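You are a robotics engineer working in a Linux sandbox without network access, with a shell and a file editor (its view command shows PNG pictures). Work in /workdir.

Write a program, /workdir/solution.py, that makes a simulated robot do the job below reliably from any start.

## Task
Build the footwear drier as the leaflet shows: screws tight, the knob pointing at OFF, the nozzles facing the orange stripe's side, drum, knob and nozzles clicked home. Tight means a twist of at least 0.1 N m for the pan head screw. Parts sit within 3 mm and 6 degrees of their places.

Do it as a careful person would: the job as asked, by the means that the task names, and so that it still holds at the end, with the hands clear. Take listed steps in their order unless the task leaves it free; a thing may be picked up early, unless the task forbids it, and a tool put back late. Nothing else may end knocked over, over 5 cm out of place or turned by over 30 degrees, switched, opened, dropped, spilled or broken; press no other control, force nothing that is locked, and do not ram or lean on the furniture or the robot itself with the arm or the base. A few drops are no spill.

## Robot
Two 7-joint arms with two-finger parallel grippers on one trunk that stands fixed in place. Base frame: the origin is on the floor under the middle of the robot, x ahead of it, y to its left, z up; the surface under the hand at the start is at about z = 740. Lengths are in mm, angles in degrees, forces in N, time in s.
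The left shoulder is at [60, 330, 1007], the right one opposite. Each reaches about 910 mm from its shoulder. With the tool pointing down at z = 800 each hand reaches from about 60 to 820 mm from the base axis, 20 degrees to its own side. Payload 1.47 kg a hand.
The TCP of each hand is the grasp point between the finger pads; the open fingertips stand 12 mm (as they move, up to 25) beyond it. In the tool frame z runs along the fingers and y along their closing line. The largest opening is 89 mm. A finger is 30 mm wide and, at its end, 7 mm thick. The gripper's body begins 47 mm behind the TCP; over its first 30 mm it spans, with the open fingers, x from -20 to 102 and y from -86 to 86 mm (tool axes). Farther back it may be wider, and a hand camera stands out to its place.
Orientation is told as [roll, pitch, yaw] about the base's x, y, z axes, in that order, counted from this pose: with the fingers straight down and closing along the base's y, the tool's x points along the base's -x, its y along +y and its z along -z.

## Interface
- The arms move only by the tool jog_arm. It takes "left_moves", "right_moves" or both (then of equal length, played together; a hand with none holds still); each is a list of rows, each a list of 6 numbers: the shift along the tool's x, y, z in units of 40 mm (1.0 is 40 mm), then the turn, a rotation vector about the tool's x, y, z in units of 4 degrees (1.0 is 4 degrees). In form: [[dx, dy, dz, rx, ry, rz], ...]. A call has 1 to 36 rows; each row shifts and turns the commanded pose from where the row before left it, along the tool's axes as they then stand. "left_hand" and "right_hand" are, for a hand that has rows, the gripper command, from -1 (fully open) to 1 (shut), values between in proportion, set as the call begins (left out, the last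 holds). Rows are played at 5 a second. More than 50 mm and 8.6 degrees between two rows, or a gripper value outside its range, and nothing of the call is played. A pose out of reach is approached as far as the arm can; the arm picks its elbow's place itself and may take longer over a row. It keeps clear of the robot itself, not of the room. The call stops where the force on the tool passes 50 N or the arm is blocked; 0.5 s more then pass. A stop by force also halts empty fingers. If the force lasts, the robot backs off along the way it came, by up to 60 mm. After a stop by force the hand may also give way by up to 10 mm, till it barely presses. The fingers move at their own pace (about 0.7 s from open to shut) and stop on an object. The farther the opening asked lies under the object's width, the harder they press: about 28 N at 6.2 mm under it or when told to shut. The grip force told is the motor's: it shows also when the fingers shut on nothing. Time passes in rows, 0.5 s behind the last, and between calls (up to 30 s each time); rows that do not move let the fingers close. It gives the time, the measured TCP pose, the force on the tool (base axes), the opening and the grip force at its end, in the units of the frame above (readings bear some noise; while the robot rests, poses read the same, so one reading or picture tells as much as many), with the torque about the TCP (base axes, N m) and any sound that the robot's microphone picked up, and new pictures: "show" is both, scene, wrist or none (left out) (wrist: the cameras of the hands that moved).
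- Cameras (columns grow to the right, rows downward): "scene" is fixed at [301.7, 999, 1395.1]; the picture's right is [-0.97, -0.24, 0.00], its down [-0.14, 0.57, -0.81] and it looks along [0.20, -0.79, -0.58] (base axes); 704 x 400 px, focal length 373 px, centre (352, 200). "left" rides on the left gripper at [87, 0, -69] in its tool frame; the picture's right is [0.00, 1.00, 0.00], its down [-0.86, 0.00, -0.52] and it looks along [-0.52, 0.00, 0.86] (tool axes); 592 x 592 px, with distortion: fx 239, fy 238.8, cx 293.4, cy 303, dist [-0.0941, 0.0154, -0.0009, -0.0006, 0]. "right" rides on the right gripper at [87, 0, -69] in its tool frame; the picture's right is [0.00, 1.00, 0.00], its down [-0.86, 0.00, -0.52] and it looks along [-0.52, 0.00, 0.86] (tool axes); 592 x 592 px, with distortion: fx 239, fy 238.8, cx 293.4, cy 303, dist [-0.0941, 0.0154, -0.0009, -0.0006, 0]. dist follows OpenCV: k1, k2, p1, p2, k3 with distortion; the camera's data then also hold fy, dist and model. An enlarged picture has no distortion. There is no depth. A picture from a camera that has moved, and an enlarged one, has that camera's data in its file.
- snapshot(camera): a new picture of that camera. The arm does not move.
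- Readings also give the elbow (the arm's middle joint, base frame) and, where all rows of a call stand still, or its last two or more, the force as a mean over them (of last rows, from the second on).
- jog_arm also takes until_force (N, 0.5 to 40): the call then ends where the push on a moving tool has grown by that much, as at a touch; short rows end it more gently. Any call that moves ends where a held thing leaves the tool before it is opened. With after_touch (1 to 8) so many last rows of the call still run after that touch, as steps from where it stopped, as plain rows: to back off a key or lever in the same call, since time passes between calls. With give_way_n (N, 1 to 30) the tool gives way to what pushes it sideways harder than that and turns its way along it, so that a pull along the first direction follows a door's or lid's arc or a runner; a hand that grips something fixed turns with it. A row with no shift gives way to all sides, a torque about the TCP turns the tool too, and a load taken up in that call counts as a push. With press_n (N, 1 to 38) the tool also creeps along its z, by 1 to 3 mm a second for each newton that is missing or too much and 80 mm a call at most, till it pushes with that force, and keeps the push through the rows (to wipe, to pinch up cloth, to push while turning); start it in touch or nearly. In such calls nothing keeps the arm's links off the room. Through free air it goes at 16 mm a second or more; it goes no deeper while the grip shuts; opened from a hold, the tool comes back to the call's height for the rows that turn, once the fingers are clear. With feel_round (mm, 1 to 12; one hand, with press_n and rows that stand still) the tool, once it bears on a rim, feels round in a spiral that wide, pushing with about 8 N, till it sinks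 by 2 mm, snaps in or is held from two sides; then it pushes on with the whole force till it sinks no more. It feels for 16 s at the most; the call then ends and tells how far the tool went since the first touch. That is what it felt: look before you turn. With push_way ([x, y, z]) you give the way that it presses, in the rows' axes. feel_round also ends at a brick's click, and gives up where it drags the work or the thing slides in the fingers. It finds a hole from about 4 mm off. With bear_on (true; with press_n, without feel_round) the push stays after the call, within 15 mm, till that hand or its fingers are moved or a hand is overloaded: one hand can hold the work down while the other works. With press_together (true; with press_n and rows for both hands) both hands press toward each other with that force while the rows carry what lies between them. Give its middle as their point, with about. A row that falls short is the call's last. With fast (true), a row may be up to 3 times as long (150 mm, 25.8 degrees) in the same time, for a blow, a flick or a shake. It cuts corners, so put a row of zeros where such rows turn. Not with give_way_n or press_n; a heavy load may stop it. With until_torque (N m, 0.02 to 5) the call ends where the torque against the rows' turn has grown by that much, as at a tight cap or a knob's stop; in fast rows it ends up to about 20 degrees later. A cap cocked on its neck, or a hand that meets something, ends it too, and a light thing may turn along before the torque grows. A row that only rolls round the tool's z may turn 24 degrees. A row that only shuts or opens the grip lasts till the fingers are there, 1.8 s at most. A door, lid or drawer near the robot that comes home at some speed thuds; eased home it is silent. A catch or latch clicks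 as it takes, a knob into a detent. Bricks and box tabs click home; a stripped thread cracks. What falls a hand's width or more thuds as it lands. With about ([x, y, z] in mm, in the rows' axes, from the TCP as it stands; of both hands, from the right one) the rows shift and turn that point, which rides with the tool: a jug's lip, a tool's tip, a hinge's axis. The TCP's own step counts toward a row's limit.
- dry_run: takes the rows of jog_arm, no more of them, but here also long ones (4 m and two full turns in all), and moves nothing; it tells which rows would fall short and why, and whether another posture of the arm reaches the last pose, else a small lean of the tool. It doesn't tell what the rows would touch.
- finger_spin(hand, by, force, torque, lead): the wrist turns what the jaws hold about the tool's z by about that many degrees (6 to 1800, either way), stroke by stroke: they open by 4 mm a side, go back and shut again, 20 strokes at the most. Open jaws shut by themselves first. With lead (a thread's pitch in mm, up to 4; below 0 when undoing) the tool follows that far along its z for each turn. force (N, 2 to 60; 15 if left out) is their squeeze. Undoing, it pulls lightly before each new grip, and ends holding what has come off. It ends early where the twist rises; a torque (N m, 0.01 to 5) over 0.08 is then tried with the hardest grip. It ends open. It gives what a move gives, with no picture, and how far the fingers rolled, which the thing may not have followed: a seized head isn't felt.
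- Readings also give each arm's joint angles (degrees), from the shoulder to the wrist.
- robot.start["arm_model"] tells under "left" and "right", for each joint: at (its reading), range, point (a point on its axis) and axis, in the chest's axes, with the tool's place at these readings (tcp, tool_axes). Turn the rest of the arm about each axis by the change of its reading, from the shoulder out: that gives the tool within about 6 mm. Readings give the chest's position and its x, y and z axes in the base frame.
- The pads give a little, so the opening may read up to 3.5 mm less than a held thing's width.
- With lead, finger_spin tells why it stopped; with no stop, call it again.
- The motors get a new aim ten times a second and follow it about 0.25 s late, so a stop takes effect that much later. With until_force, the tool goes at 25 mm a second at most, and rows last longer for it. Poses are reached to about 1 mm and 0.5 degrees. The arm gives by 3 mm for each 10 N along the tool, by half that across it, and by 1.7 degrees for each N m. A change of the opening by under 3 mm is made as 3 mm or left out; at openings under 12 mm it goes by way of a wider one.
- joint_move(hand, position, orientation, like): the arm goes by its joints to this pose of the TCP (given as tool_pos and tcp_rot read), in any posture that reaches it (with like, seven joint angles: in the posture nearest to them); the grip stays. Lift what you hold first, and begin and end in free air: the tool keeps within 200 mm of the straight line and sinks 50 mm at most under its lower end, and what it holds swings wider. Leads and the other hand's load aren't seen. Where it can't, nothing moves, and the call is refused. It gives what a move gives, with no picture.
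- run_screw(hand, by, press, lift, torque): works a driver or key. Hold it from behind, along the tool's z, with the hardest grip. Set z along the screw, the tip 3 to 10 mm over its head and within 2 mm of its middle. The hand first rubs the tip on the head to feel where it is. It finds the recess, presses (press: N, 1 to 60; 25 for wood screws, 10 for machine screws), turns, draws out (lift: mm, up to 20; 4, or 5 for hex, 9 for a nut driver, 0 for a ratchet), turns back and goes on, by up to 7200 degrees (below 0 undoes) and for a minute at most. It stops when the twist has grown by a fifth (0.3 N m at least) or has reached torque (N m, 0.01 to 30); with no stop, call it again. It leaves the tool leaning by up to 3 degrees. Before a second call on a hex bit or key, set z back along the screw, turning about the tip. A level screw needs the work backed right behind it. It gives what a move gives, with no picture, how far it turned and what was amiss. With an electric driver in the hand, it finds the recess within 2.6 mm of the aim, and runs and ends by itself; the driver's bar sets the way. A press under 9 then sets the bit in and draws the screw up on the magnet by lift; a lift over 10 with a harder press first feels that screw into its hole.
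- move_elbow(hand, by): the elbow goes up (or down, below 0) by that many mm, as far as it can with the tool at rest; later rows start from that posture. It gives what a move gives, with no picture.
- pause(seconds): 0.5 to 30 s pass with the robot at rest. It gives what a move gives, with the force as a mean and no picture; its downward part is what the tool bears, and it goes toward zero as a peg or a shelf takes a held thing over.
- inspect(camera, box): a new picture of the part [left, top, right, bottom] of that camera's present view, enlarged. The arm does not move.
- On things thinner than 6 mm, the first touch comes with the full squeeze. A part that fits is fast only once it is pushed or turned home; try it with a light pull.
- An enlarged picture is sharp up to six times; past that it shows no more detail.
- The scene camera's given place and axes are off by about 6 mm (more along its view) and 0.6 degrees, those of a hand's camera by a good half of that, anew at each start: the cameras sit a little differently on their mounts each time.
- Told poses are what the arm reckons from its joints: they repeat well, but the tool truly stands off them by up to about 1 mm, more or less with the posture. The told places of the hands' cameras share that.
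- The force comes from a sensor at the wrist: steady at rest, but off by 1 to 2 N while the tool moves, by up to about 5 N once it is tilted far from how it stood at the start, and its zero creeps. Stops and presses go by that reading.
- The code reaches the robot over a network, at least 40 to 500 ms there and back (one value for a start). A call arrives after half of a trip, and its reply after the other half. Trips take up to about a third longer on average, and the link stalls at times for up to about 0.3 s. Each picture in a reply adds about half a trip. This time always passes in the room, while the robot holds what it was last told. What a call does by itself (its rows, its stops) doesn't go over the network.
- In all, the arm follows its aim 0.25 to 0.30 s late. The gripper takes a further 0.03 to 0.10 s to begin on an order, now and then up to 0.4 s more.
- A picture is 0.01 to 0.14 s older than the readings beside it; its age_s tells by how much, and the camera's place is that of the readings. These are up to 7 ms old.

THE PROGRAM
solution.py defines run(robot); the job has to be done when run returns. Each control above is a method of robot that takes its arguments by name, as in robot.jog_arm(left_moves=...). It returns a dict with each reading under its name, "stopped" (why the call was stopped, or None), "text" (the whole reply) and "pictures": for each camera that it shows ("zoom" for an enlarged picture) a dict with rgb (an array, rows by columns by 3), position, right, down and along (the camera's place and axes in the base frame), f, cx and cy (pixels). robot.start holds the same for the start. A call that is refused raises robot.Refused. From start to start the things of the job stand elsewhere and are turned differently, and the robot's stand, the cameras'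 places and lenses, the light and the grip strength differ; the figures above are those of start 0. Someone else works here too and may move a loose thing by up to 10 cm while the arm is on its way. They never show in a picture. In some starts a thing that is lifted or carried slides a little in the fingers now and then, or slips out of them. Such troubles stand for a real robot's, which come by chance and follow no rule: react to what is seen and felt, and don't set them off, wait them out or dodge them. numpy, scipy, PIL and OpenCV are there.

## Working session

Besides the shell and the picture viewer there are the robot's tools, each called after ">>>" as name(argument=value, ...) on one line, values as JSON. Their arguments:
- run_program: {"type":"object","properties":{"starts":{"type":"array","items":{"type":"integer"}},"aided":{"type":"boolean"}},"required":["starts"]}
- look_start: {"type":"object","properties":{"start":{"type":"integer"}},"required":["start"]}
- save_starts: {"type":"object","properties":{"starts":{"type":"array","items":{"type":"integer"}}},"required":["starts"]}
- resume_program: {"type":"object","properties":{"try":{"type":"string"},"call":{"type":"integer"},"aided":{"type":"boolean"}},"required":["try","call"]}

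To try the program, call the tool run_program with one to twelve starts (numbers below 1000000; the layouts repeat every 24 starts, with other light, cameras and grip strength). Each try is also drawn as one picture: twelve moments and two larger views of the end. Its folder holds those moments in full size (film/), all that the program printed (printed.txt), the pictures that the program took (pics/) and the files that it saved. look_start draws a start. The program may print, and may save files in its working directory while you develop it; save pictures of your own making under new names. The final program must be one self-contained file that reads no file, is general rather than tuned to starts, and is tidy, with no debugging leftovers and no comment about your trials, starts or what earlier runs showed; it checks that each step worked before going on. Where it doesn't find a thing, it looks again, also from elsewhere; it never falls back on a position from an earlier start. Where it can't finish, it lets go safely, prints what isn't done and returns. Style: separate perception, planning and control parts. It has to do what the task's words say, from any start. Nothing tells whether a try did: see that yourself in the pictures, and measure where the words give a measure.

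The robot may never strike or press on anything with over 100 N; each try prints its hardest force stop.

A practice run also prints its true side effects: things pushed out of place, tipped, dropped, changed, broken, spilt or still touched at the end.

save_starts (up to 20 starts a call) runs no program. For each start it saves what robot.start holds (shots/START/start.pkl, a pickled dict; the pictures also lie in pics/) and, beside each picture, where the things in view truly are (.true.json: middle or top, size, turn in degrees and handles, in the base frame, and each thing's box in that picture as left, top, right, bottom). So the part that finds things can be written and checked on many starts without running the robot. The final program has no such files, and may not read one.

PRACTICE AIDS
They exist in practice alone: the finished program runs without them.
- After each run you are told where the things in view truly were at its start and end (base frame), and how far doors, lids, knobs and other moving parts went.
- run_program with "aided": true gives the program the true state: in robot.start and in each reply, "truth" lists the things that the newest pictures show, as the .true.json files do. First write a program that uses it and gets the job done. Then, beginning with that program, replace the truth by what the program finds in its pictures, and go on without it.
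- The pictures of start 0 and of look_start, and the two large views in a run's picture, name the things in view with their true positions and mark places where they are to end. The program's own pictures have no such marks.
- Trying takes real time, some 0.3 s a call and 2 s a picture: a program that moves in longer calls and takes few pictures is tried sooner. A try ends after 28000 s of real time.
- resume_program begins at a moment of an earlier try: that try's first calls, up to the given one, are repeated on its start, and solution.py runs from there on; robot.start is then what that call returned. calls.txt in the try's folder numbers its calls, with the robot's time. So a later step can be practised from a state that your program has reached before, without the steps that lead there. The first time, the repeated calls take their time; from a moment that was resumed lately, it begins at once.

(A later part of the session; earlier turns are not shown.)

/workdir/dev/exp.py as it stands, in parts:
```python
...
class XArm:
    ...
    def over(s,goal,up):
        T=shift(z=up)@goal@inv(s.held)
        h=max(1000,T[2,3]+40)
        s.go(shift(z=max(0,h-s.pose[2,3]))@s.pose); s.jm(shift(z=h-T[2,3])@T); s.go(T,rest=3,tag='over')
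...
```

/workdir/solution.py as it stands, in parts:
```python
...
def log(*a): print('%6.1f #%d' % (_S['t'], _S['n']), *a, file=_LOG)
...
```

>>> run_program(starts=[1,2,3,4,5,6,7,8,9,11], aided=true)

```text
start 1: the program ran to its end; ended at 3149 s after 1441 calls; force stops 1, the hardest at 50 N; side effects: none; picture: runs/031_start1/film.png
truly, at the start (base frame, mm): drier case middle [683.0, 215.0, 769.0], turned -92.0 degrees; blower motor middle [402.0, 159.0, 755.0], turned 94.0 degrees; clockwork timer middle [508.0, -41.0, 771.0], turned -86.0 degrees; air filter middle [494.0, 50.0, 760.0], turned 27.0 degrees; heater block middle [479.0, 148.0, 760.0], turned 119.0 degrees; heater block middle [551.0, -221.0, 760.0], turned 20.0 degrees; socket plate middle [718.0, 459.0, 755.0], turned -88.0 degrees; scent pod middle [435.0, 402.0, 752.0], turned -179.0 degrees; long pipe middle [706.0, -187.0, 830.0], turned -90.0 degrees; long pipe middle [706.0, -123.0, 830.0], turned -90.0 degrees; short pipe middle [785.0, -42.0, 790.0], turned 153.0 degrees; short pipe middle [708.0, 71.0, 783.0], turned -170.0 degrees; blower drum middle [482.0, 225.0, 748.0], turned 28.0 degrees; pan head screw middle [446.0, 477.0, 744.0], turned 166.0 degrees; pan head screw middle [492.0, 552.0, 756.0], turned 65.0 degrees; timer knob middle [522.0, 382.0, 748.0], turned -12.0 degrees
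truly, at the end (base frame, mm): drier case middle [683.0, 215.0, 769.0], turned -92.0 degrees; socket plate middle [684.0, 214.0, 807.0], turned -92.0 degrees; scent pod middle [728.0, 213.0, 810.0], turned 157.0 degrees; long pipe middle [731.0, 142.0, 878.0], turned -116.0 degrees; long pipe middle [737.0, 282.0, 878.0], turned -28.0 degrees; short pipe middle [636.0, 286.0, 848.0], turned -139.0 degrees; short pipe middle [515.0, 57.0, 753.0], turned 76.0 degrees; timer knob middle [635.0, 216.0, 808.0], turned -92.0 degrees; air nozzle middle [495.0, 406.0, 765.0], turned -164.0 degrees; air nozzle middle [436.0, -146.0, 755.0], turned -161.0 degrees; cross screwdriver middle [499.0, 629.0, 854.0], turned -81.0 degrees; tool stand middle [477.0, 595.0, 782.0], turned -81.0 degrees
Stopped, as the fingers shut to 48 mm on the nozzle. Not done: click the nozzles on, facing the stripe; check the drier.

start 2: the program ran to its end; ended at 5581 s after 2784 calls; force stops 0; side effects: none; picture: runs/031_start2/film.png
truly, at the start (base frame, mm): drier case middle [641.0, 339.0, 769.0], turned 105.0 degrees; blower motor middle [441.0, 350.0, 755.0], turned 57.0 degrees; clockwork timer middle [555.0, 552.0, 771.0], turned -161.0 degrees; air filter middle [537.0, 166.0, 760.0], turned 6.0 degrees; heater block middle [468.0, 18.0, 760.0], turned -88.0 degrees; heater block middle [505.0, 72.0, 760.0], turned -31.0 degrees; socket plate middle [688.0, 599.0, 755.0], turned 90.0 degrees; scent pod middle [510.0, 756.0, 752.0], turned 61.0 degrees; long pipe middle [673.0, -132.0, 830.0], turned -87.0 degrees; long pipe middle [670.0, -68.0, 830.0], turned -87.0 degrees; short pipe middle [810.0, 32.0, 790.0], turned -131.0 degrees; short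 pipe middle [568.0, 113.0, 790.0], turned -23.0 degrees; blower drum middle [469.0, 238.0, 748.0], turned 52.0 degrees; pan head screw middle [574.0, 720.0, 744.0], turned -44.0 degrees; pan head screw middle [505.0, 521.0, 744.0], turned -85.0 degrees; timer knob middle [417.0, 501.0, 748.0], turned -33.0 degrees
truly, at the end (base frame, mm): drier case middle [596.0, 339.0, 769.0], turned 105.0 degrees; socket plate middle [596.0, 338.0, 807.0], turned 105.0 degrees; scent pod middle [552.0, 326.0, 810.0], turned 19.0 degrees; long pipe middle [568.0, 354.0, 827.0], turned -129.0 degrees; long pipe middle [566.0, 258.0, 878.0], turned -32.0 degrees; short pipe middle [810.0, 32.0, 790.0], turned -131.0 degrees; short pipe middle [568.0, 113.0, 790.0], turned -23.0 degrees; timer knob middle [642.0, 351.0, 808.0], turned 106.0 degrees; air nozzle middle [632.0, 149.0, 755.0], turned 69.0 degrees; air nozzle middle [580.0, -36.0, 756.0], turned -64.0 degrees; air nozzle middle [470.0, -70.0, 756.0], turned -130.0 degrees; air nozzle middle [516.0, -176.0, 755.0], turned 117.0 degrees; cross screwdriver middle [490.0, 645.0, 854.0], turned -110.0 degrees; tool stand middle [461.0, 619.0, 782.0], turned -96.0 degrees
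Stopped, as the long pipe cannot be found. Not done: find the parts; set the case within reach; put the motor in its ring; click the drum on the motor; put the heaters in; put the filter and the timer in; check the inside; put the plate on; put the screws in their holes; tighten the screws; put the screwdriver back; put the scent pod in; click the knob on, pointing at OFF; put the pipes in; click the nozzles on, facing the stripe; check the drier.

start 3: the program ran to its end; ended at 2216 s after 1083 calls; force stops 0; side effects: none; picture: runs/031_start3/film.png
truly, at the start (base frame, mm): drier case middle [642.0, 128.0, 769.0], turned -94.0 degrees; blower motor middle [435.0, 377.0, 755.0], turned 168.0 degrees; clockwork timer middle [443.0, 114.0, 771.0], turned 91.0 degrees; air filter middle [459.0, 63.0, 760.0], turned -17.0 degrees; heater block middle [827.0, -94.0, 760.0], turned 42.0 degrees; heater block middle [519.0, -70.0, 760.0], turned -153.0 degrees; socket plate middle [704.0, 426.0, 755.0], turned 89.0 degrees; scent pod middle [383.0, 488.0, 752.0], turned 59.0 degrees; long pipe middle [715.0, -241.0, 830.0], turned -91.0 degrees; long pipe middle [716.0, -177.0, 830.0], turned -91.0 degrees; short pipe middle [724.0, -318.0, 790.0], turned -92.0 degrees; short pipe middle [706.0, 276.0, 790.0], turned 173.0 degrees; blower drum middle [494.0, 225.0, 748.0], turned 106.0 degrees; pan head screw middle [455.0, 645.0, 744.0], turned -49.0 degrees; pan head screw middle [513.0, 481.0, 756.0], turned 88.0 degrees; timer knob middle [429.0, 295.0, 748.0], turned -165.0 degrees
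truly, at the end (base frame, mm): drier case middle [547.0, 159.0, 769.0], turned -92.0 degrees; socket plate middle [546.0, 158.0, 807.0], turned -92.0 degrees; scent pod middle [591.0, 157.0, 810.0], turned 49.0 degrees; long pipe middle [594.0, 86.0, 878.0], turned -59.0 degrees; long pipe middle [599.0, 226.0, 878.0], turned -48.0 degrees; short pipe middle [494.0, 90.0, 848.0], turned -47.0 degrees; short pipe middle [500.0, 231.0, 848.0], turned 95.0 degrees; pan head screw middle [543.0, 63.0, 792.0], turned -133.0 degrees; pan head screw middle [551.0, 255.0, 792.0], turned 61.0 degrees; timer knob middle [498.0, 162.0, 808.0], turned -92.0 degrees; air nozzle middle [484.0, 91.0, 908.0], turned -92.0 degrees; air nozzle middle [490.0, 231.0, 908.0], turned -92.0 degrees; air nozzle middle [584.0, 87.0, 968.0], turned -92.0 degrees; air nozzle middle [589.0, 226.0, 968.0], turned -92.0 degrees; cross screwdriver middle [500.0, 548.0, 854.0], turned -165.0 degrees; tool stand middle [479.0, 512.0, 782.0], turned -84.0 degrees
The footwear drier is built.

start 4: the program ran to its end; ended at 2188 s after 1037 calls; force stops 0; side effects: none; picture: runs/031_start4/film.png
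truly, at the start (base frame, mm): drier case middle [648.0, 238.0, 769.0], turned -91.0 degrees; blower motor middle [453.0, 19.0, 755.0], turned 149.0 degrees; clockwork timer middle [434.0, 442.0, 771.0], turned 91.0 degrees; air filter middle [505.0, 118.0, 760.0], turned -19.0 degrees; heater block middle [405.0, -132.0, 760.0], turned 141.0 degrees; heater block middle [491.0, 245.0, 760.0], turned 167.0 degrees; socket plate middle [686.0, 504.0, 755.0], turned 86.0 degrees; scent pod middle [511.0, 334.0, 752.0], turned -98.0 degrees; long pipe middle [737.0, -164.0, 830.0], turned -94.0 degrees; long pipe middle [741.0, -100.0, 830.0], turned -94.0 degrees; short pipe middle [700.0, 90.0, 790.0], turned -53.0 degrees; short pipe middle [664.0, -132.0, 790.0], turned 174.0 degrees; blower drum middle [395.0, 218.0, 748.0], turned 16.0 degrees; pan head screw middle [513.0, 689.0, 744.0], turned -110.0 degrees; pan head screw middle [415.0, 507.0, 744.0], turned -136.0 degrees; timer knob middle [507.0, 484.0, 748.0], turned 151.0 degrees
truly, at the end (base frame, mm): drier case middle [619.0, 269.0, 769.0], turned -91.0 degrees; socket plate middle [618.0, 269.0, 807.0], turned -91.0 degrees; scent pod middle [663.0, 269.0, 810.0], turned -99.0 degrees; long pipe middle [667.0, 198.0, 878.0], turned -27.0 degrees; long pipe middle [670.0, 338.0, 878.0], turned 15.0 degrees; short pipe middle [570.0, 340.0, 848.0], turned 4.0 degrees; short pipe middle [567.0, 201.0, 848.0], turned 149.0 degrees; pan head screw middle [617.0, 173.0, 792.0], turned -120.0 degrees; pan head screw middle [621.0, 365.0, 792.0], turned 41.0 degrees; timer knob middle [570.0, 270.0, 808.0], turned -92.0 degrees; air nozzle middle [557.0, 201.0, 908.0], turned -91.0 degrees; air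 nozzle middle [657.0, 199.0, 968.0], turned -90.0 degrees; air nozzle middle [560.0, 341.0, 908.0], turned -91.0 degrees; air nozzle middle [660.0, 339.0, 968.0], turned -91.0 degrees; cross screwdriver middle [491.0, 617.0, 854.0], turned -123.0 degrees; tool stand middle [455.0, 599.0, 782.0], turned -109.0 degrees
The footwear drier is built.

start 5: the program ran to its end; ended at 2088 s after 1019 calls; force stops 1, the hardest at 50 N; side effects: none; picture: runs/031_start5/film.png
truly, at the start (base frame, mm): drier case middle [680.0, 250.0, 769.0], turned -90.0 degrees; blower motor middle [475.0, 375.0, 755.0], turned -179.0 degrees; clockwork timer middle [532.0, 301.0, 771.0], turned -62.0 degrees; air filter middle [479.0, 103.0, 760.0], turned -21.0 degrees; heater block middle [499.0, -9.0, 760.0], turned -129.0 degrees; heater block middle [572.0, -55.0, 760.0], turned -135.0 degrees; socket plate middle [713.0, 519.0, 755.0], turned 82.0 degrees; scent pod middle [489.0, 435.0, 752.0], turned -135.0 degrees; long pipe middle [760.0, -126.0, 830.0], turned -90.0 degrees; long pipe middle [760.0, -62.0, 830.0], turned -90.0 degrees; short pipe middle [861.0, -31.0, 790.0], turned -144.0 degrees; short pipe middle [559.0, 33.0, 790.0], turned 104.0 degrees; blower drum middle [532.0, 202.0, 748.0], turned -73.0 degrees; pan head screw middle [503.0, 684.0, 744.0], turned 20.0 degrees; pan head screw middle [428.0, 473.0, 744.0], turned 169.0 degrees; timer knob middle [564.0, 433.0, 748.0], turned 54.0 degrees
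truly, at the end (base frame, mm): drier case middle [605.0, 279.0, 769.0], turned -90.0 degrees; socket plate middle [605.0, 278.0, 807.0], turned -90.0 degrees; scent pod middle [650.0, 279.0, 810.0], turned -139.0 degrees; long pipe middle [655.0, 208.0, 878.0], turned -94.0 degrees; long pipe middle [655.0, 348.0, 878.0], turned -13.0 degrees; short pipe middle [555.0, 209.0, 848.0], turned 175.0 degrees; short pipe middle [555.0, 348.0, 848.0], turned -148.0 degrees; pan head screw middle [605.0, 375.0, 792.0], turned 50.0 degrees; timer knob middle [557.0, 279.0, 808.0], turned -90.0 degrees; air nozzle middle [546.0, 348.0, 908.0], turned -90.0 degrees; air nozzle middle [645.0, 208.0, 968.0], turned -89.0 degrees; air nozzle middle [546.0, 208.0, 908.0], turned -90.0 degrees; air nozzle middle [645.0, 348.0, 968.0], turned -90.0 degrees; cross screwdriver middle [555.0, 594.0, 854.0], turned -98.0 degrees; tool stand middle [523.0, 571.0, 782.0], turned -102.0 degrees
The footwear drier is built.

start 6: the program ran to its end; ended at 3837 s after 2193 calls; force stops 0; side effects: none; picture: runs/031_start6/film.png
truly, at the start (base frame, mm): drier case middle [670.0, 190.0, 769.0], turned 93.0 degrees; blower motor middle [469.0, 291.0, 755.0], turned 53.0 degrees; clockwork timer middle [518.0, 116.0, 771.0], turned -117.0 degrees; air filter middle [565.0, 15.0, 760.0], turned 21.0 degrees; heater block middle [468.0, 4.0, 760.0], turned -163.0 degrees; heater block middle [579.0, -53.0, 760.0], turned 152.0 degrees; socket plate middle [737.0, 492.0, 755.0], turned -93.0 degrees; scent pod middle [506.0, 676.0, 752.0], turned 158.0 degrees; long pipe middle [785.0, -192.0, 830.0], turned -85.0 degrees; long pipe middle [780.0, -129.0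, 830.0], turned -85.0 degrees; short pipe middle [826.0, 112.0, 790.0], turned -6.0 degrees; short pipe middle [462.0, -110.0, 790.0], turned 130.0 degrees; blower drum middle [479.0, 218.0, 748.0], turned -165.0 degrees; pan head screw middle [541.0, 466.0, 744.0], turned 59.0 degrees; pan head screw middle [585.0, 338.0, 744.0], turned 119.0 degrees; timer knob middle [493.0, 359.0, 748.0], turned -150.0 degrees
truly, at the end (base frame, mm): drier case middle [535.0, 190.0, 769.0], turned 93.0 degrees; blower motor middle [523.0, 189.0, 763.0], turned 43.0 degrees; clockwork timer middle [546.0, -340.0, 771.0], turned -180.0 degrees; air filter middle [565.0, 15.0, 760.0], turned 21.0 degrees; heater block middle [468.0, 4.0, 760.0], turned -163.0 degrees; heater block middle [579.0, -53.0, 760.0], turned 152.0 degrees; socket plate middle [737.0, 492.0, 755.0], turned -93.0 degrees; scent pod middle [506.0, 676.0, 752.0], turned 158.0 degrees; short pipe middle [826.0, 112.0, 790.0], turned -6.0 degrees; short pipe middle [462.0, -110.0, 790.0], turned 130.0 degrees; blower drum middle [538.0, -211.0, 748.0], turned 163.0 degrees; pan head screw middle [541.0, 466.0, 744.0], turned 59.0 degrees; timer knob middle [493.0, 359.0, 748.0], turned -150.0 degrees; air nozzle middle [652.0, -51.0, 764.0], turned -69.0 degrees; air nozzle middle [673.0, -243.0, 755.0], turned 132.0 degrees; cross screwdriver middle [555.0, 583.0, 854.0], turned -99.0 degrees
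Stopped, as no way is found to bring the motor to its seat. Not done: put the motor in its ring; click the drum on the motor; put the heaters in; put the filter and the timer in; check the inside; put the plate on; put the screws in their holes; tighten the screws; put the screwdriver back; put the scent pod in; click the knob on, pointing at OFF; put the pipes in; click the nozzles on, facing the stripe; check the drier.

start 7: the program ran to its end; ended at 2897 s after 1632 calls; force stops 1, the hardest at 50 N; side effects: none; picture: runs/031_start7/film.png
truly, at the start (base frame, mm): drier case middle [710.0, 279.0, 769.0], turned -91.0 degrees; blower motor middle [490.0, 207.0, 755.0], turned -128.0 degrees; clockwork timer middle [585.0, 134.0, 771.0], turned -82.0 degrees; air filter middle [513.0, 64.0, 760.0], turned -13.0 degrees; heater block middle [621.0, -59.0, 760.0], turned 0.0 degrees; heater block middle [530.0, -143.0, 760.0], turned 67.0 degrees; socket plate middle [768.0, 620.0, 755.0], turned 59.0 degrees; scent pod middle [496.0, 295.0, 752.0], turned 135.0 degrees; long pipe middle [760.0, -126.0, 830.0], turned -90.0 degrees; long pipe middle [760.0, -62.0, 830.0], turned -90.0 degrees; short pipe middle [842.0, -219.0, 790.0], turned 48.0 degrees; short pipe middle [546.0, -60.0, 790.0], turned -61.0 degrees; blower drum middle [571.0, 260.0, 748.0], turned 85.0 degrees; pan head screw middle [491.0, 692.0, 744.0], turned -24.0 degrees; pan head screw middle [510.0, 503.0, 744.0], turned 151.0 degrees; timer knob middle [456.0, 400.0, 748.0], turned 59.0 degrees
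truly, at the end (base frame, mm): drier case middle [617.0, 342.0, 769.0], turned -89.0 degrees; socket plate middle [616.0, 342.0, 807.0], turned -89.0 degrees; scent pod middle [661.0, 342.0, 810.0], turned 154.0 degrees; long pipe middle [667.0, 273.0, 878.0], turned 10.0 degrees; long pipe middle [666.0, 413.0, 878.0], turned -13.0 degrees; short pipe middle [566.0, 412.0, 848.0], turned 110.0 degrees; short pipe middle [567.0, 271.0, 848.0], turned -85.0 degrees; timer knob middle [568.0, 342.0, 808.0], turned -90.0 degrees; air nozzle middle [558.0, 271.0, 908.0], turned -90.0 degrees; air nozzle middle [693.0, 53.0, 756.0], turned 150.0 degrees; air nozzle middle [678.0, 13.0, 755.0], turned 44.0 degrees; air nozzle middle [556.0, 412.0, 908.0], turned -90.0 degrees; cross screwdriver middle [547.0, 628.0, 854.0], turned -60.0 degrees; tool stand middle [518.0, 600.0, 782.0], turned -91.0 degrees
Stopped, as no way is found to bring the nozzle to its seat. Not done: click the nozzles on, facing the stripe; check the drier.

start 8: the program ran to its end; ended at 1584 s after 937 calls; force stops 3, the hardest at 99 N; side effects: bd driver stand tipped; bd knob on the floor; picture: runs/031_start8/film.png
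truly, at the start (base frame, mm): drier case middle [660.0, 136.0, 769.0], turned -176.0 degrees; blower motor middle [467.0, 219.0, 755.0], turned 37.0 degrees; clockwork timer middle [464.0, 348.0, 771.0], turned 173.0 degrees; air filter middle [468.0, -4.0, 760.0], turned -18.0 degrees; heater block middle [416.0, -72.0, 760.0], turned 129.0 degrees; heater block middle [695.0, -323.0, 760.0], turned 51.0 degrees; socket plate middle [657.0, 440.0, 755.0], turned -98.0 degrees; scent pod middle [401.0, 120.0, 752.0], turned -69.0 degrees; long pipe middle [745.0, -217.0, 830.0], turned -80.0 degrees; long pipe middle [733.0, -154.0, 830.0], turned -80.0 degrees; short pipe middle [582.0, -11.0, 790.0], turned -176.0 degrees; short pipe middle [733.0, 284.0, 790.0], turned -94.0 degrees; blower drum middle [470.0, 98.0, 748.0], turned -164.0 degrees; pan head screw middle [458.0, 439.0, 756.0], turned 8.0 degrees; pan head screw middle [537.0, 360.0, 744.0], turned 93.0 degrees; timer knob middle [392.0, 343.0, 748.0], turned -155.0 degrees
truly, at the end (base frame, mm): drier case middle [555.0, 211.0, 769.0], turned -176.0 degrees; clockwork timer middle [551.0, 260.0, 779.0], turned -176.0 degrees; socket plate middle [555.0, 212.0, 807.0], turned -176.0 degrees; scent pod middle [401.0, 120.0, 752.0], turned -69.0 degrees; long pipe middle [745.0, -217.0, 830.0], turned -80.0 degrees; long pipe middle [733.0, -154.0, 830.0], turned -80.0 degrees; short pipe middle [582.0, -11.0, 790.0], turned -176.0 degrees; short pipe middle [733.0, 284.0, 790.0], turned -94.0 degrees; pan head screw middle [458.0, 321.0, 744.0], turned 30.0 degrees; pan head screw middle [651.0, 218.0, 798.0], turned 94.0 degrees; timer knob middle [50.0, 330.0, 8.0], turned 161.0 degrees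; air nozzle middle [508.0, -82.0, 755.0], turned 102.0 degrees; air nozzle middle [628.0, -112.0, 755.0], turned -14.0 degrees; air nozzle middle [472.0, -190.0, 755.0], turned -123.0 degrees; air nozzle middle [562.0, -310.0, 755.0], turned 25.0 degrees; tool stand middle [426.0, 327.0, 786.0], turned -87.0 degrees
Stopped, as the hand met something on its way down to the screw. Not done: put the screws in their holes; tighten the screws; put the screwdriver back; put the scent pod in; click the knob on, pointing at OFF; put the pipes in; click the nozzles on, facing the stripe; check the drier.

start 9: the program ran to its end; ended at 2088 s after 1074 calls; force stops 0; side effects: none; picture: runs/031_start9/film.png
truly, at the start (base frame, mm): drier case middle [754.0, 175.0, 769.0], turned -168.0 degrees; blower motor middle [561.0, 140.0, 755.0], turned 92.0 degrees; clockwork timer middle [616.0, 378.0, 771.0], turned -104.0 degrees; air filter middle [563.0, 35.0, 760.0], turned -14.0 degrees; heater block middle [569.0, -39.0, 760.0], turned -176.0 degrees; heater block middle [494.0, 163.0, 760.0], turned -45.0 degrees; socket plate middle [787.0, 421.0, 755.0], turned 88.0 degrees; scent pod middle [573.0, 714.0, 752.0], turned 84.0 degrees; long pipe middle [806.0, -199.0, 830.0], turned -89.0 degrees; long pipe middle [805.0, -135.0, 830.0], turned -89.0 degrees; short pipe middle [522.0, -75.0, 790.0], turned -91.0 degrees; short pipe middle [691.0, -231.0, 790.0], turned -19.0 degrees; blower drum middle [560.0, 271.0, 748.0], turned -121.0 degrees; pan head screw middle [673.0, 454.0, 744.0], turned 100.0 degrees; pan head screw middle [626.0, 459.0, 744.0], turned 174.0 degrees; timer knob middle [514.0, 376.0, 748.0], turned 90.0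 degrees
truly, at the end (base frame, mm): drier case middle [589.0, 207.0, 769.0], turned 102.0 degrees; socket plate middle [588.0, 207.0, 807.0], turned 102.0 degrees; scent pod middle [544.0, 198.0, 810.0], turned 19.0 degrees; long pipe middle [525.0, 265.0, 878.0], turned -47.0 degrees; long pipe middle [554.0, 128.0, 878.0], turned -63.0 degrees; short pipe middle [652.0, 149.0, 848.0], turned -69.0 degrees; short pipe middle [622.0, 286.0, 848.0], turned -35.0 degrees; pan head screw middle [609.0, 113.0, 792.0], turned -137.0 degrees; pan head screw middle [568.0, 301.0, 792.0], turned -4.0 degrees; timer knob middle [635.0, 218.0, 808.0], turned 102.0 degrees; air nozzle middle [632.0, 288.0, 908.0], turned 103.0 degrees; cross screwdriver middle [575.0, 570.0, 854.0], turned -101.0 degrees; tool stand middle [543.0, 543.0, 782.0], turned -97.0 degrees
The footwear drier is built.

start 11: the program ran to its end; ended at 6077 s after 2798 calls; force stops 0; side effects: none; picture: runs/031_start11/film.png
truly, at the start (base frame, mm): drier case middle [619.0, 190.0, 769.0], turned -93.0 degrees; blower motor middle [367.0, 220.0, 755.0], turned -34.0 degrees; clockwork timer middle [488.0, -62.0, 771.0], turned -164.0 degrees; air filter middle [411.0, -3.0, 760.0], turned 21.0 degrees; heater block middle [372.0, -125.0, 760.0], turned 84.0 degrees; heater block middle [489.0, 120.0, 760.0], turned 169.0 degrees; socket plate middle [619.0, 446.0, 755.0], turned -171.0 degrees; scent pod middle [390.0, 398.0, 752.0], turned -171.0 degrees; long pipe middle [650.0, -164.0, 830.0], turned -92.0 degrees; long pipe middle [651.0, -100.0, 830.0], turned -92.0 degrees; short pipe middle [772.0, -81.0, 790.0], turned 13.0 degrees; short pipe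 middle [416.0, 99.0, 790.0], turned -121.0 degrees; blower drum middle [455.0, 217.0, 748.0], turned -1.0 degrees; pan head screw middle [437.0, 522.0, 756.0], turned 101.0 degrees; pan head screw middle [365.0, 457.0, 744.0], turned -73.0 degrees; timer knob middle [412.0, 302.0, 748.0], turned -78.0 degrees
truly, at the end (base frame, mm): drier case middle [559.0, 206.0, 769.0], turned -93.0 degrees; socket plate middle [559.0, 207.0, 807.0], turned -93.0 degrees; scent pod middle [603.0, 205.0, 810.0], turned 153.0 degrees; long pipe middle [605.0, 135.0, 878.0], turned -30.0 degrees; long pipe middle [612.0, 275.0, 878.0], turned -81.0 degrees; short pipe middle [506.0, 139.0, 848.0], turned 87.0 degrees; short pipe middle [512.0, 279.0, 848.0], turned -160.0 degrees; pan head screw middle [554.0, 110.0, 792.0], turned -22.0 degrees; timer knob middle [510.0, 209.0, 808.0], turned -94.0 degrees; air nozzle middle [510.0, 21.0, 755.0], turned -114.0 degrees; air nozzle middle [526.0, -10.0, 761.0], turned -50.0 degrees; air nozzle middle [496.0, 139.0, 908.0], turned -93.0 degrees; air nozzle middle [502.0, 279.0, 908.0], turned -93.0 degrees; cross screwdriver middle [457.0, 613.0, 854.0], turned 66.0 degrees; tool stand middle [429.0, 577.0, 782.0], turned -92.0 degrees
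Stopped, as no way is found to bring the nozzle to its seat. Not done: click the nozzles on, facing the stripe; check the drier.
```

```bash
cd /workdir; cat > dev/over.sh <<'E'
#!/bin/bash
# over.sh RUNPREFIX: troubles and strays of each start
for d in /workdir/runs/$1_start*; do echo "== $(basename $d) $(tail -1 $d/log.txt | cut -c1-60) real $(( ($(stat -c %Y $d/log.txt) - $(stat -c %Y $d/solution.py)) / 60 ))min"; grep -E "TROUBLE|STRAY|CRASH|REFUSED|UNWIND|passed its limit" $d/log.txt | cut -c1-${W:-135} | head -${N:-7}; done
E
chmod +x dev/over.sh; dev/over.sh 031
```

```text
== 031_start1 3148.7 #1441 END cpu 222 rss 338 real 56min
 133.0 #56 STRAY short pipe is [708.0, 71.0, 783.0] tilt 46 yaw -170.0 believed [709.0, 55.0, 753.0] loose
 202.6 #89 TROUBLE the fingers shut to 0 mm on the heater
 215.7 #95 STRAY heater block is [434.0, 96.0, 760.0] tilt 0 yaw 120.0 believed [479.0, 147.0, 760.0] loose
 647.4 #327 STRAY long pipe is [706.0, -197.0, 830.0] tilt 0 yaw -90.0 believed [706.0, -187.0, 830.0] loose
 647.4 #327 STRAY long pipe is [706.0, -134.0, 830.0] tilt 0 yaw -90.0 believed [706.0, -123.0, 830.0] loose
 647.4 #327 STRAY short pipe is [708.0, 62.0, 781.0] tilt 51 yaw -171.0 believed [707.0, 59.0, 753.0] loose
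 761.3 #386 TROUBLE the fingers shut to 4 mm on the screw
== 031_start11 6077.1 #2798 END cpu 332 rss 316 real 91min
1109.5 #562 TROUBLE no way is found to bring the screw to its seat
1491.8 #707 TROUBLE the screwdriver sticks above its seat
1515.8 #718 TROUBLE the screwdriver sticks above its seat
1577.2 #747 TROUBLE the screwdriver is not in its seat
2115.4 #1036 TROUBLE the screwdriver cannot be found
2626.2 #1306 TROUBLE the screwdriver cannot be found
2994.9 #1487 TROUBLE the screwdriver slipped out of the fingers
== 031_start2 5580.3 #2784 END cpu 340 rss 300 real 77min
 356.0 #182 TROUBLE the heater slipped out of the fingers
 365.8 #188 STRAY heater block is [502.0, 95.0, 751.0] tilt 90 yaw 78.0 believed [507.0, 78.0, 760.0] loose
 685.1 #353 TROUBLE the plate sticks above its seat
1773.7 #710 TROUBLE no way is found to bring the pod to its seat
1839.1 #729 TROUBLE no way is found to bring the pod to its seat
2061.1 #844 STRAY long pipe is [561.0, 355.0, 903.0] tilt 40 yaw -114.0 believed [527.0, 393.0, 923.0] held
2082.8 #854 STRAY long pipe is [568.0, 354.0, 827.0] tilt 78 yaw -129.0 believed [529.0, 393.0, 877.0] seated
== 031_start3 2216.1 #1083 END cpu 101 rss 342 real 46min
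1170.5 #495 STRAY drier case is [547.0, 159.0, 769.0] tilt 0 yaw -92.0 believed [550.0, 173.0, 769.0] loose
1170.5 #495 STRAY blower motor is [559.0, 159.0, 763.0] tilt 0 yaw 37.0 believed [561.0, 172.0, 763.0] seated
1170.5 #495 STRAY clockwork timer is [498.0, 162.0, 779.0] tilt 0 yaw 88.0 believed [502.0, 176.0, 779.0] seated
1170.5 #495 STRAY air filter is [606.0, 156.0, 769.0] tilt 0 yaw -93.0 believed [609.0, 169.0, 768.0] seated
1170.5 #495 STRAY heater block is [544.0, 101.0, 768.0] tilt 0 yaw 88.0 believed [546.0, 115.0, 768.0] seated
1170.5 #495 STRAY heater block is [548.0, 216.0, 768.0] tilt 0 yaw 88.0 believed [554.0, 231.0, 768.0] seated
1170.5 #495 STRAY socket plate is [546.0, 158.0, 807.0] tilt 0 yaw -92.0 believed [550.0, 174.0, 807.0] seated
== 031_start4 2187.4 #1037 END cpu 105 rss 346 real 42min
 400.0 #208 TROUBLE the hand met something on its way down to the heater
 409.6 #215 STRAY heater block is [493.0, 311.0, 760.0] tilt 0 yaw 167.0 believed [489.0, 245.0, 760.0] loose
 468.2 #250 TROUBLE the left arm fell 12 mm short: out of reach
 491.6 #263 TROUBLE the left arm fell 13 mm short: out of reach
 516.5 #277 TROUBLE the left arm fell 13 mm short: out of reach
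1485.6 #677 TROUBLE the left arm fell 24 mm short: out of reach
== 031_start5 2087.6 #1019 END cpu 111 rss 342 real 43min
1148.8 #486    . l run_ by=3.6e+03 [604.8, 183.5, 978.5] F [0.3, -0.2, 0.2] o 33.4 the force on the tool passed its limit at 50 N (the 
1825.3 #859 TROUBLE the hand met something on its way down to the nozzle
== 031_start6 3836.8 #2193 END cpu 293 rss 322 real 47min
 326.6 #176 TROUBLE the motor slipped out of the fingers
 339.3 #182 STRAY blower motor is [501.0, 786.0, 755.0] tilt 0 yaw 108.0 believed [502.0, 772.0, 756.0] loose
 379.7 #207 TROUBLE the motor slipped out of the fingers
 386.7 #213 STRAY blower motor is [523.0, 189.0, 763.0] tilt 0 yaw 43.0 believed [523.0, 189.0, 756.0] loose
 807.2 #466 TROUBLE the motor cannot be found
 839.6 #491 TROUBLE no way is found to bring the motor to its seat
1038.2 #606 TROUBLE no way is found to bring the motor to its seat
== 031_start7 2897.4 #1632 END cpu 235 rss 330 real 55min
 259.5 #147 TROUBLE the motor slipped out of the fingers
 266.1 #153 STRAY blower motor is [488.0, 206.0, 755.0] tilt 0 yaw -129.0 believed [521.0, 241.0, 756.0] loose
 885.0 #481    . l run_ by=3.6e+03 [619.2, 451.0, 980.5] F [0.0, -0.1, 0.2] o 31.9 the force on the tool passed its limit at 50 N (the 
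1188.5 #543 STRAY drier case is [616.0, 342.0, 769.0] tilt 0 yaw -89.0 believed [618.0, 356.0, 769.0] loose
1188.5 #543 STRAY blower motor is [629.0, 342.0, 763.0] tilt 0 yaw -37.0 believed [629.0, 355.0, 763.0] seated
1188.5 #543 STRAY clockwork timer is [568.0, 342.0, 779.0] tilt 0 yaw 1.0 believed [570.0, 356.0, 779.0] seated
1188.5 #543 STRAY air filter is [677.0, 343.0, 769.0] tilt 0 yaw 90.0 believed [678.0, 354.0, 768.0] seated
== 031_start8 1584.2 #937 END cpu 142 rss 348 real 24min
 289.1 #157 TROUBLE the fingers shut to 0 mm on the motor
 297.6 #162 STRAY blower motor is [574.0, 663.0, 755.0] tilt 0 yaw 82.0 believed [641.0, 673.0, 755.0] loose
 714.6 #427 STRAY pan head screw is [424.0, 359.0, 756.0] tilt 79 yaw 86.0 believed [458.0, 438.0, 756.0] loose
 714.6 #427 STRAY timer knob is [382.0, 307.0, 748.0] tilt 0 yaw -146.0 believed [391.0, 344.0, 749.0] loose
 737.6 #440    . l jog_ [471.1, 436.5, 924.3] F [0.7, -0.4, 3.5] o 28.3 stopped in row 5 (left hand): the force on the tool passed its 
 737.6 #440 TROUBLE the left arm fell 73 mm short: stopped in row 5 (left hand): the force on the tool passed its limit at 94 N (the re
 747.0 #446 STRAY pan head screw is [456.0, 326.0, 746.0] tilt 95 yaw -18.0 believed [458.0, 438.0, 756.0] loose
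== 031_start9 2088.4 #1074 END cpu 104 rss 332 real 44min
```

```bash
cd /workdir; wc -l dev/src/*.py; ls runs | tail -30
```

```text
   285 dev/src/10_geometry.py
   135 dev/src/20_models.py
   122 dev/src/25_kinds.py
   216 dev/src/30_fit.py
   265 dev/src/35_search.py
   176 dev/src/40_world.py
   440 dev/src/50_planning.py
   147 dev/src/60_control.py
   449 dev/src/65_skills.py
   187 dev/src/70_job.py
  2422 total
025_start21
025_start22
025_start23
026_start0
026_start1
026_start10
026_start11
026_start2
026_start3
026_start4
026_start5
026_start6
026_start7
026_start8
026_start9
027_start0
028_start0
028_start2
029_start2
030_start2
031_start1
031_start11
031_start2
031_start3
031_start4
031_start5
031_start6
031_start7
031_start8
031_start9
```

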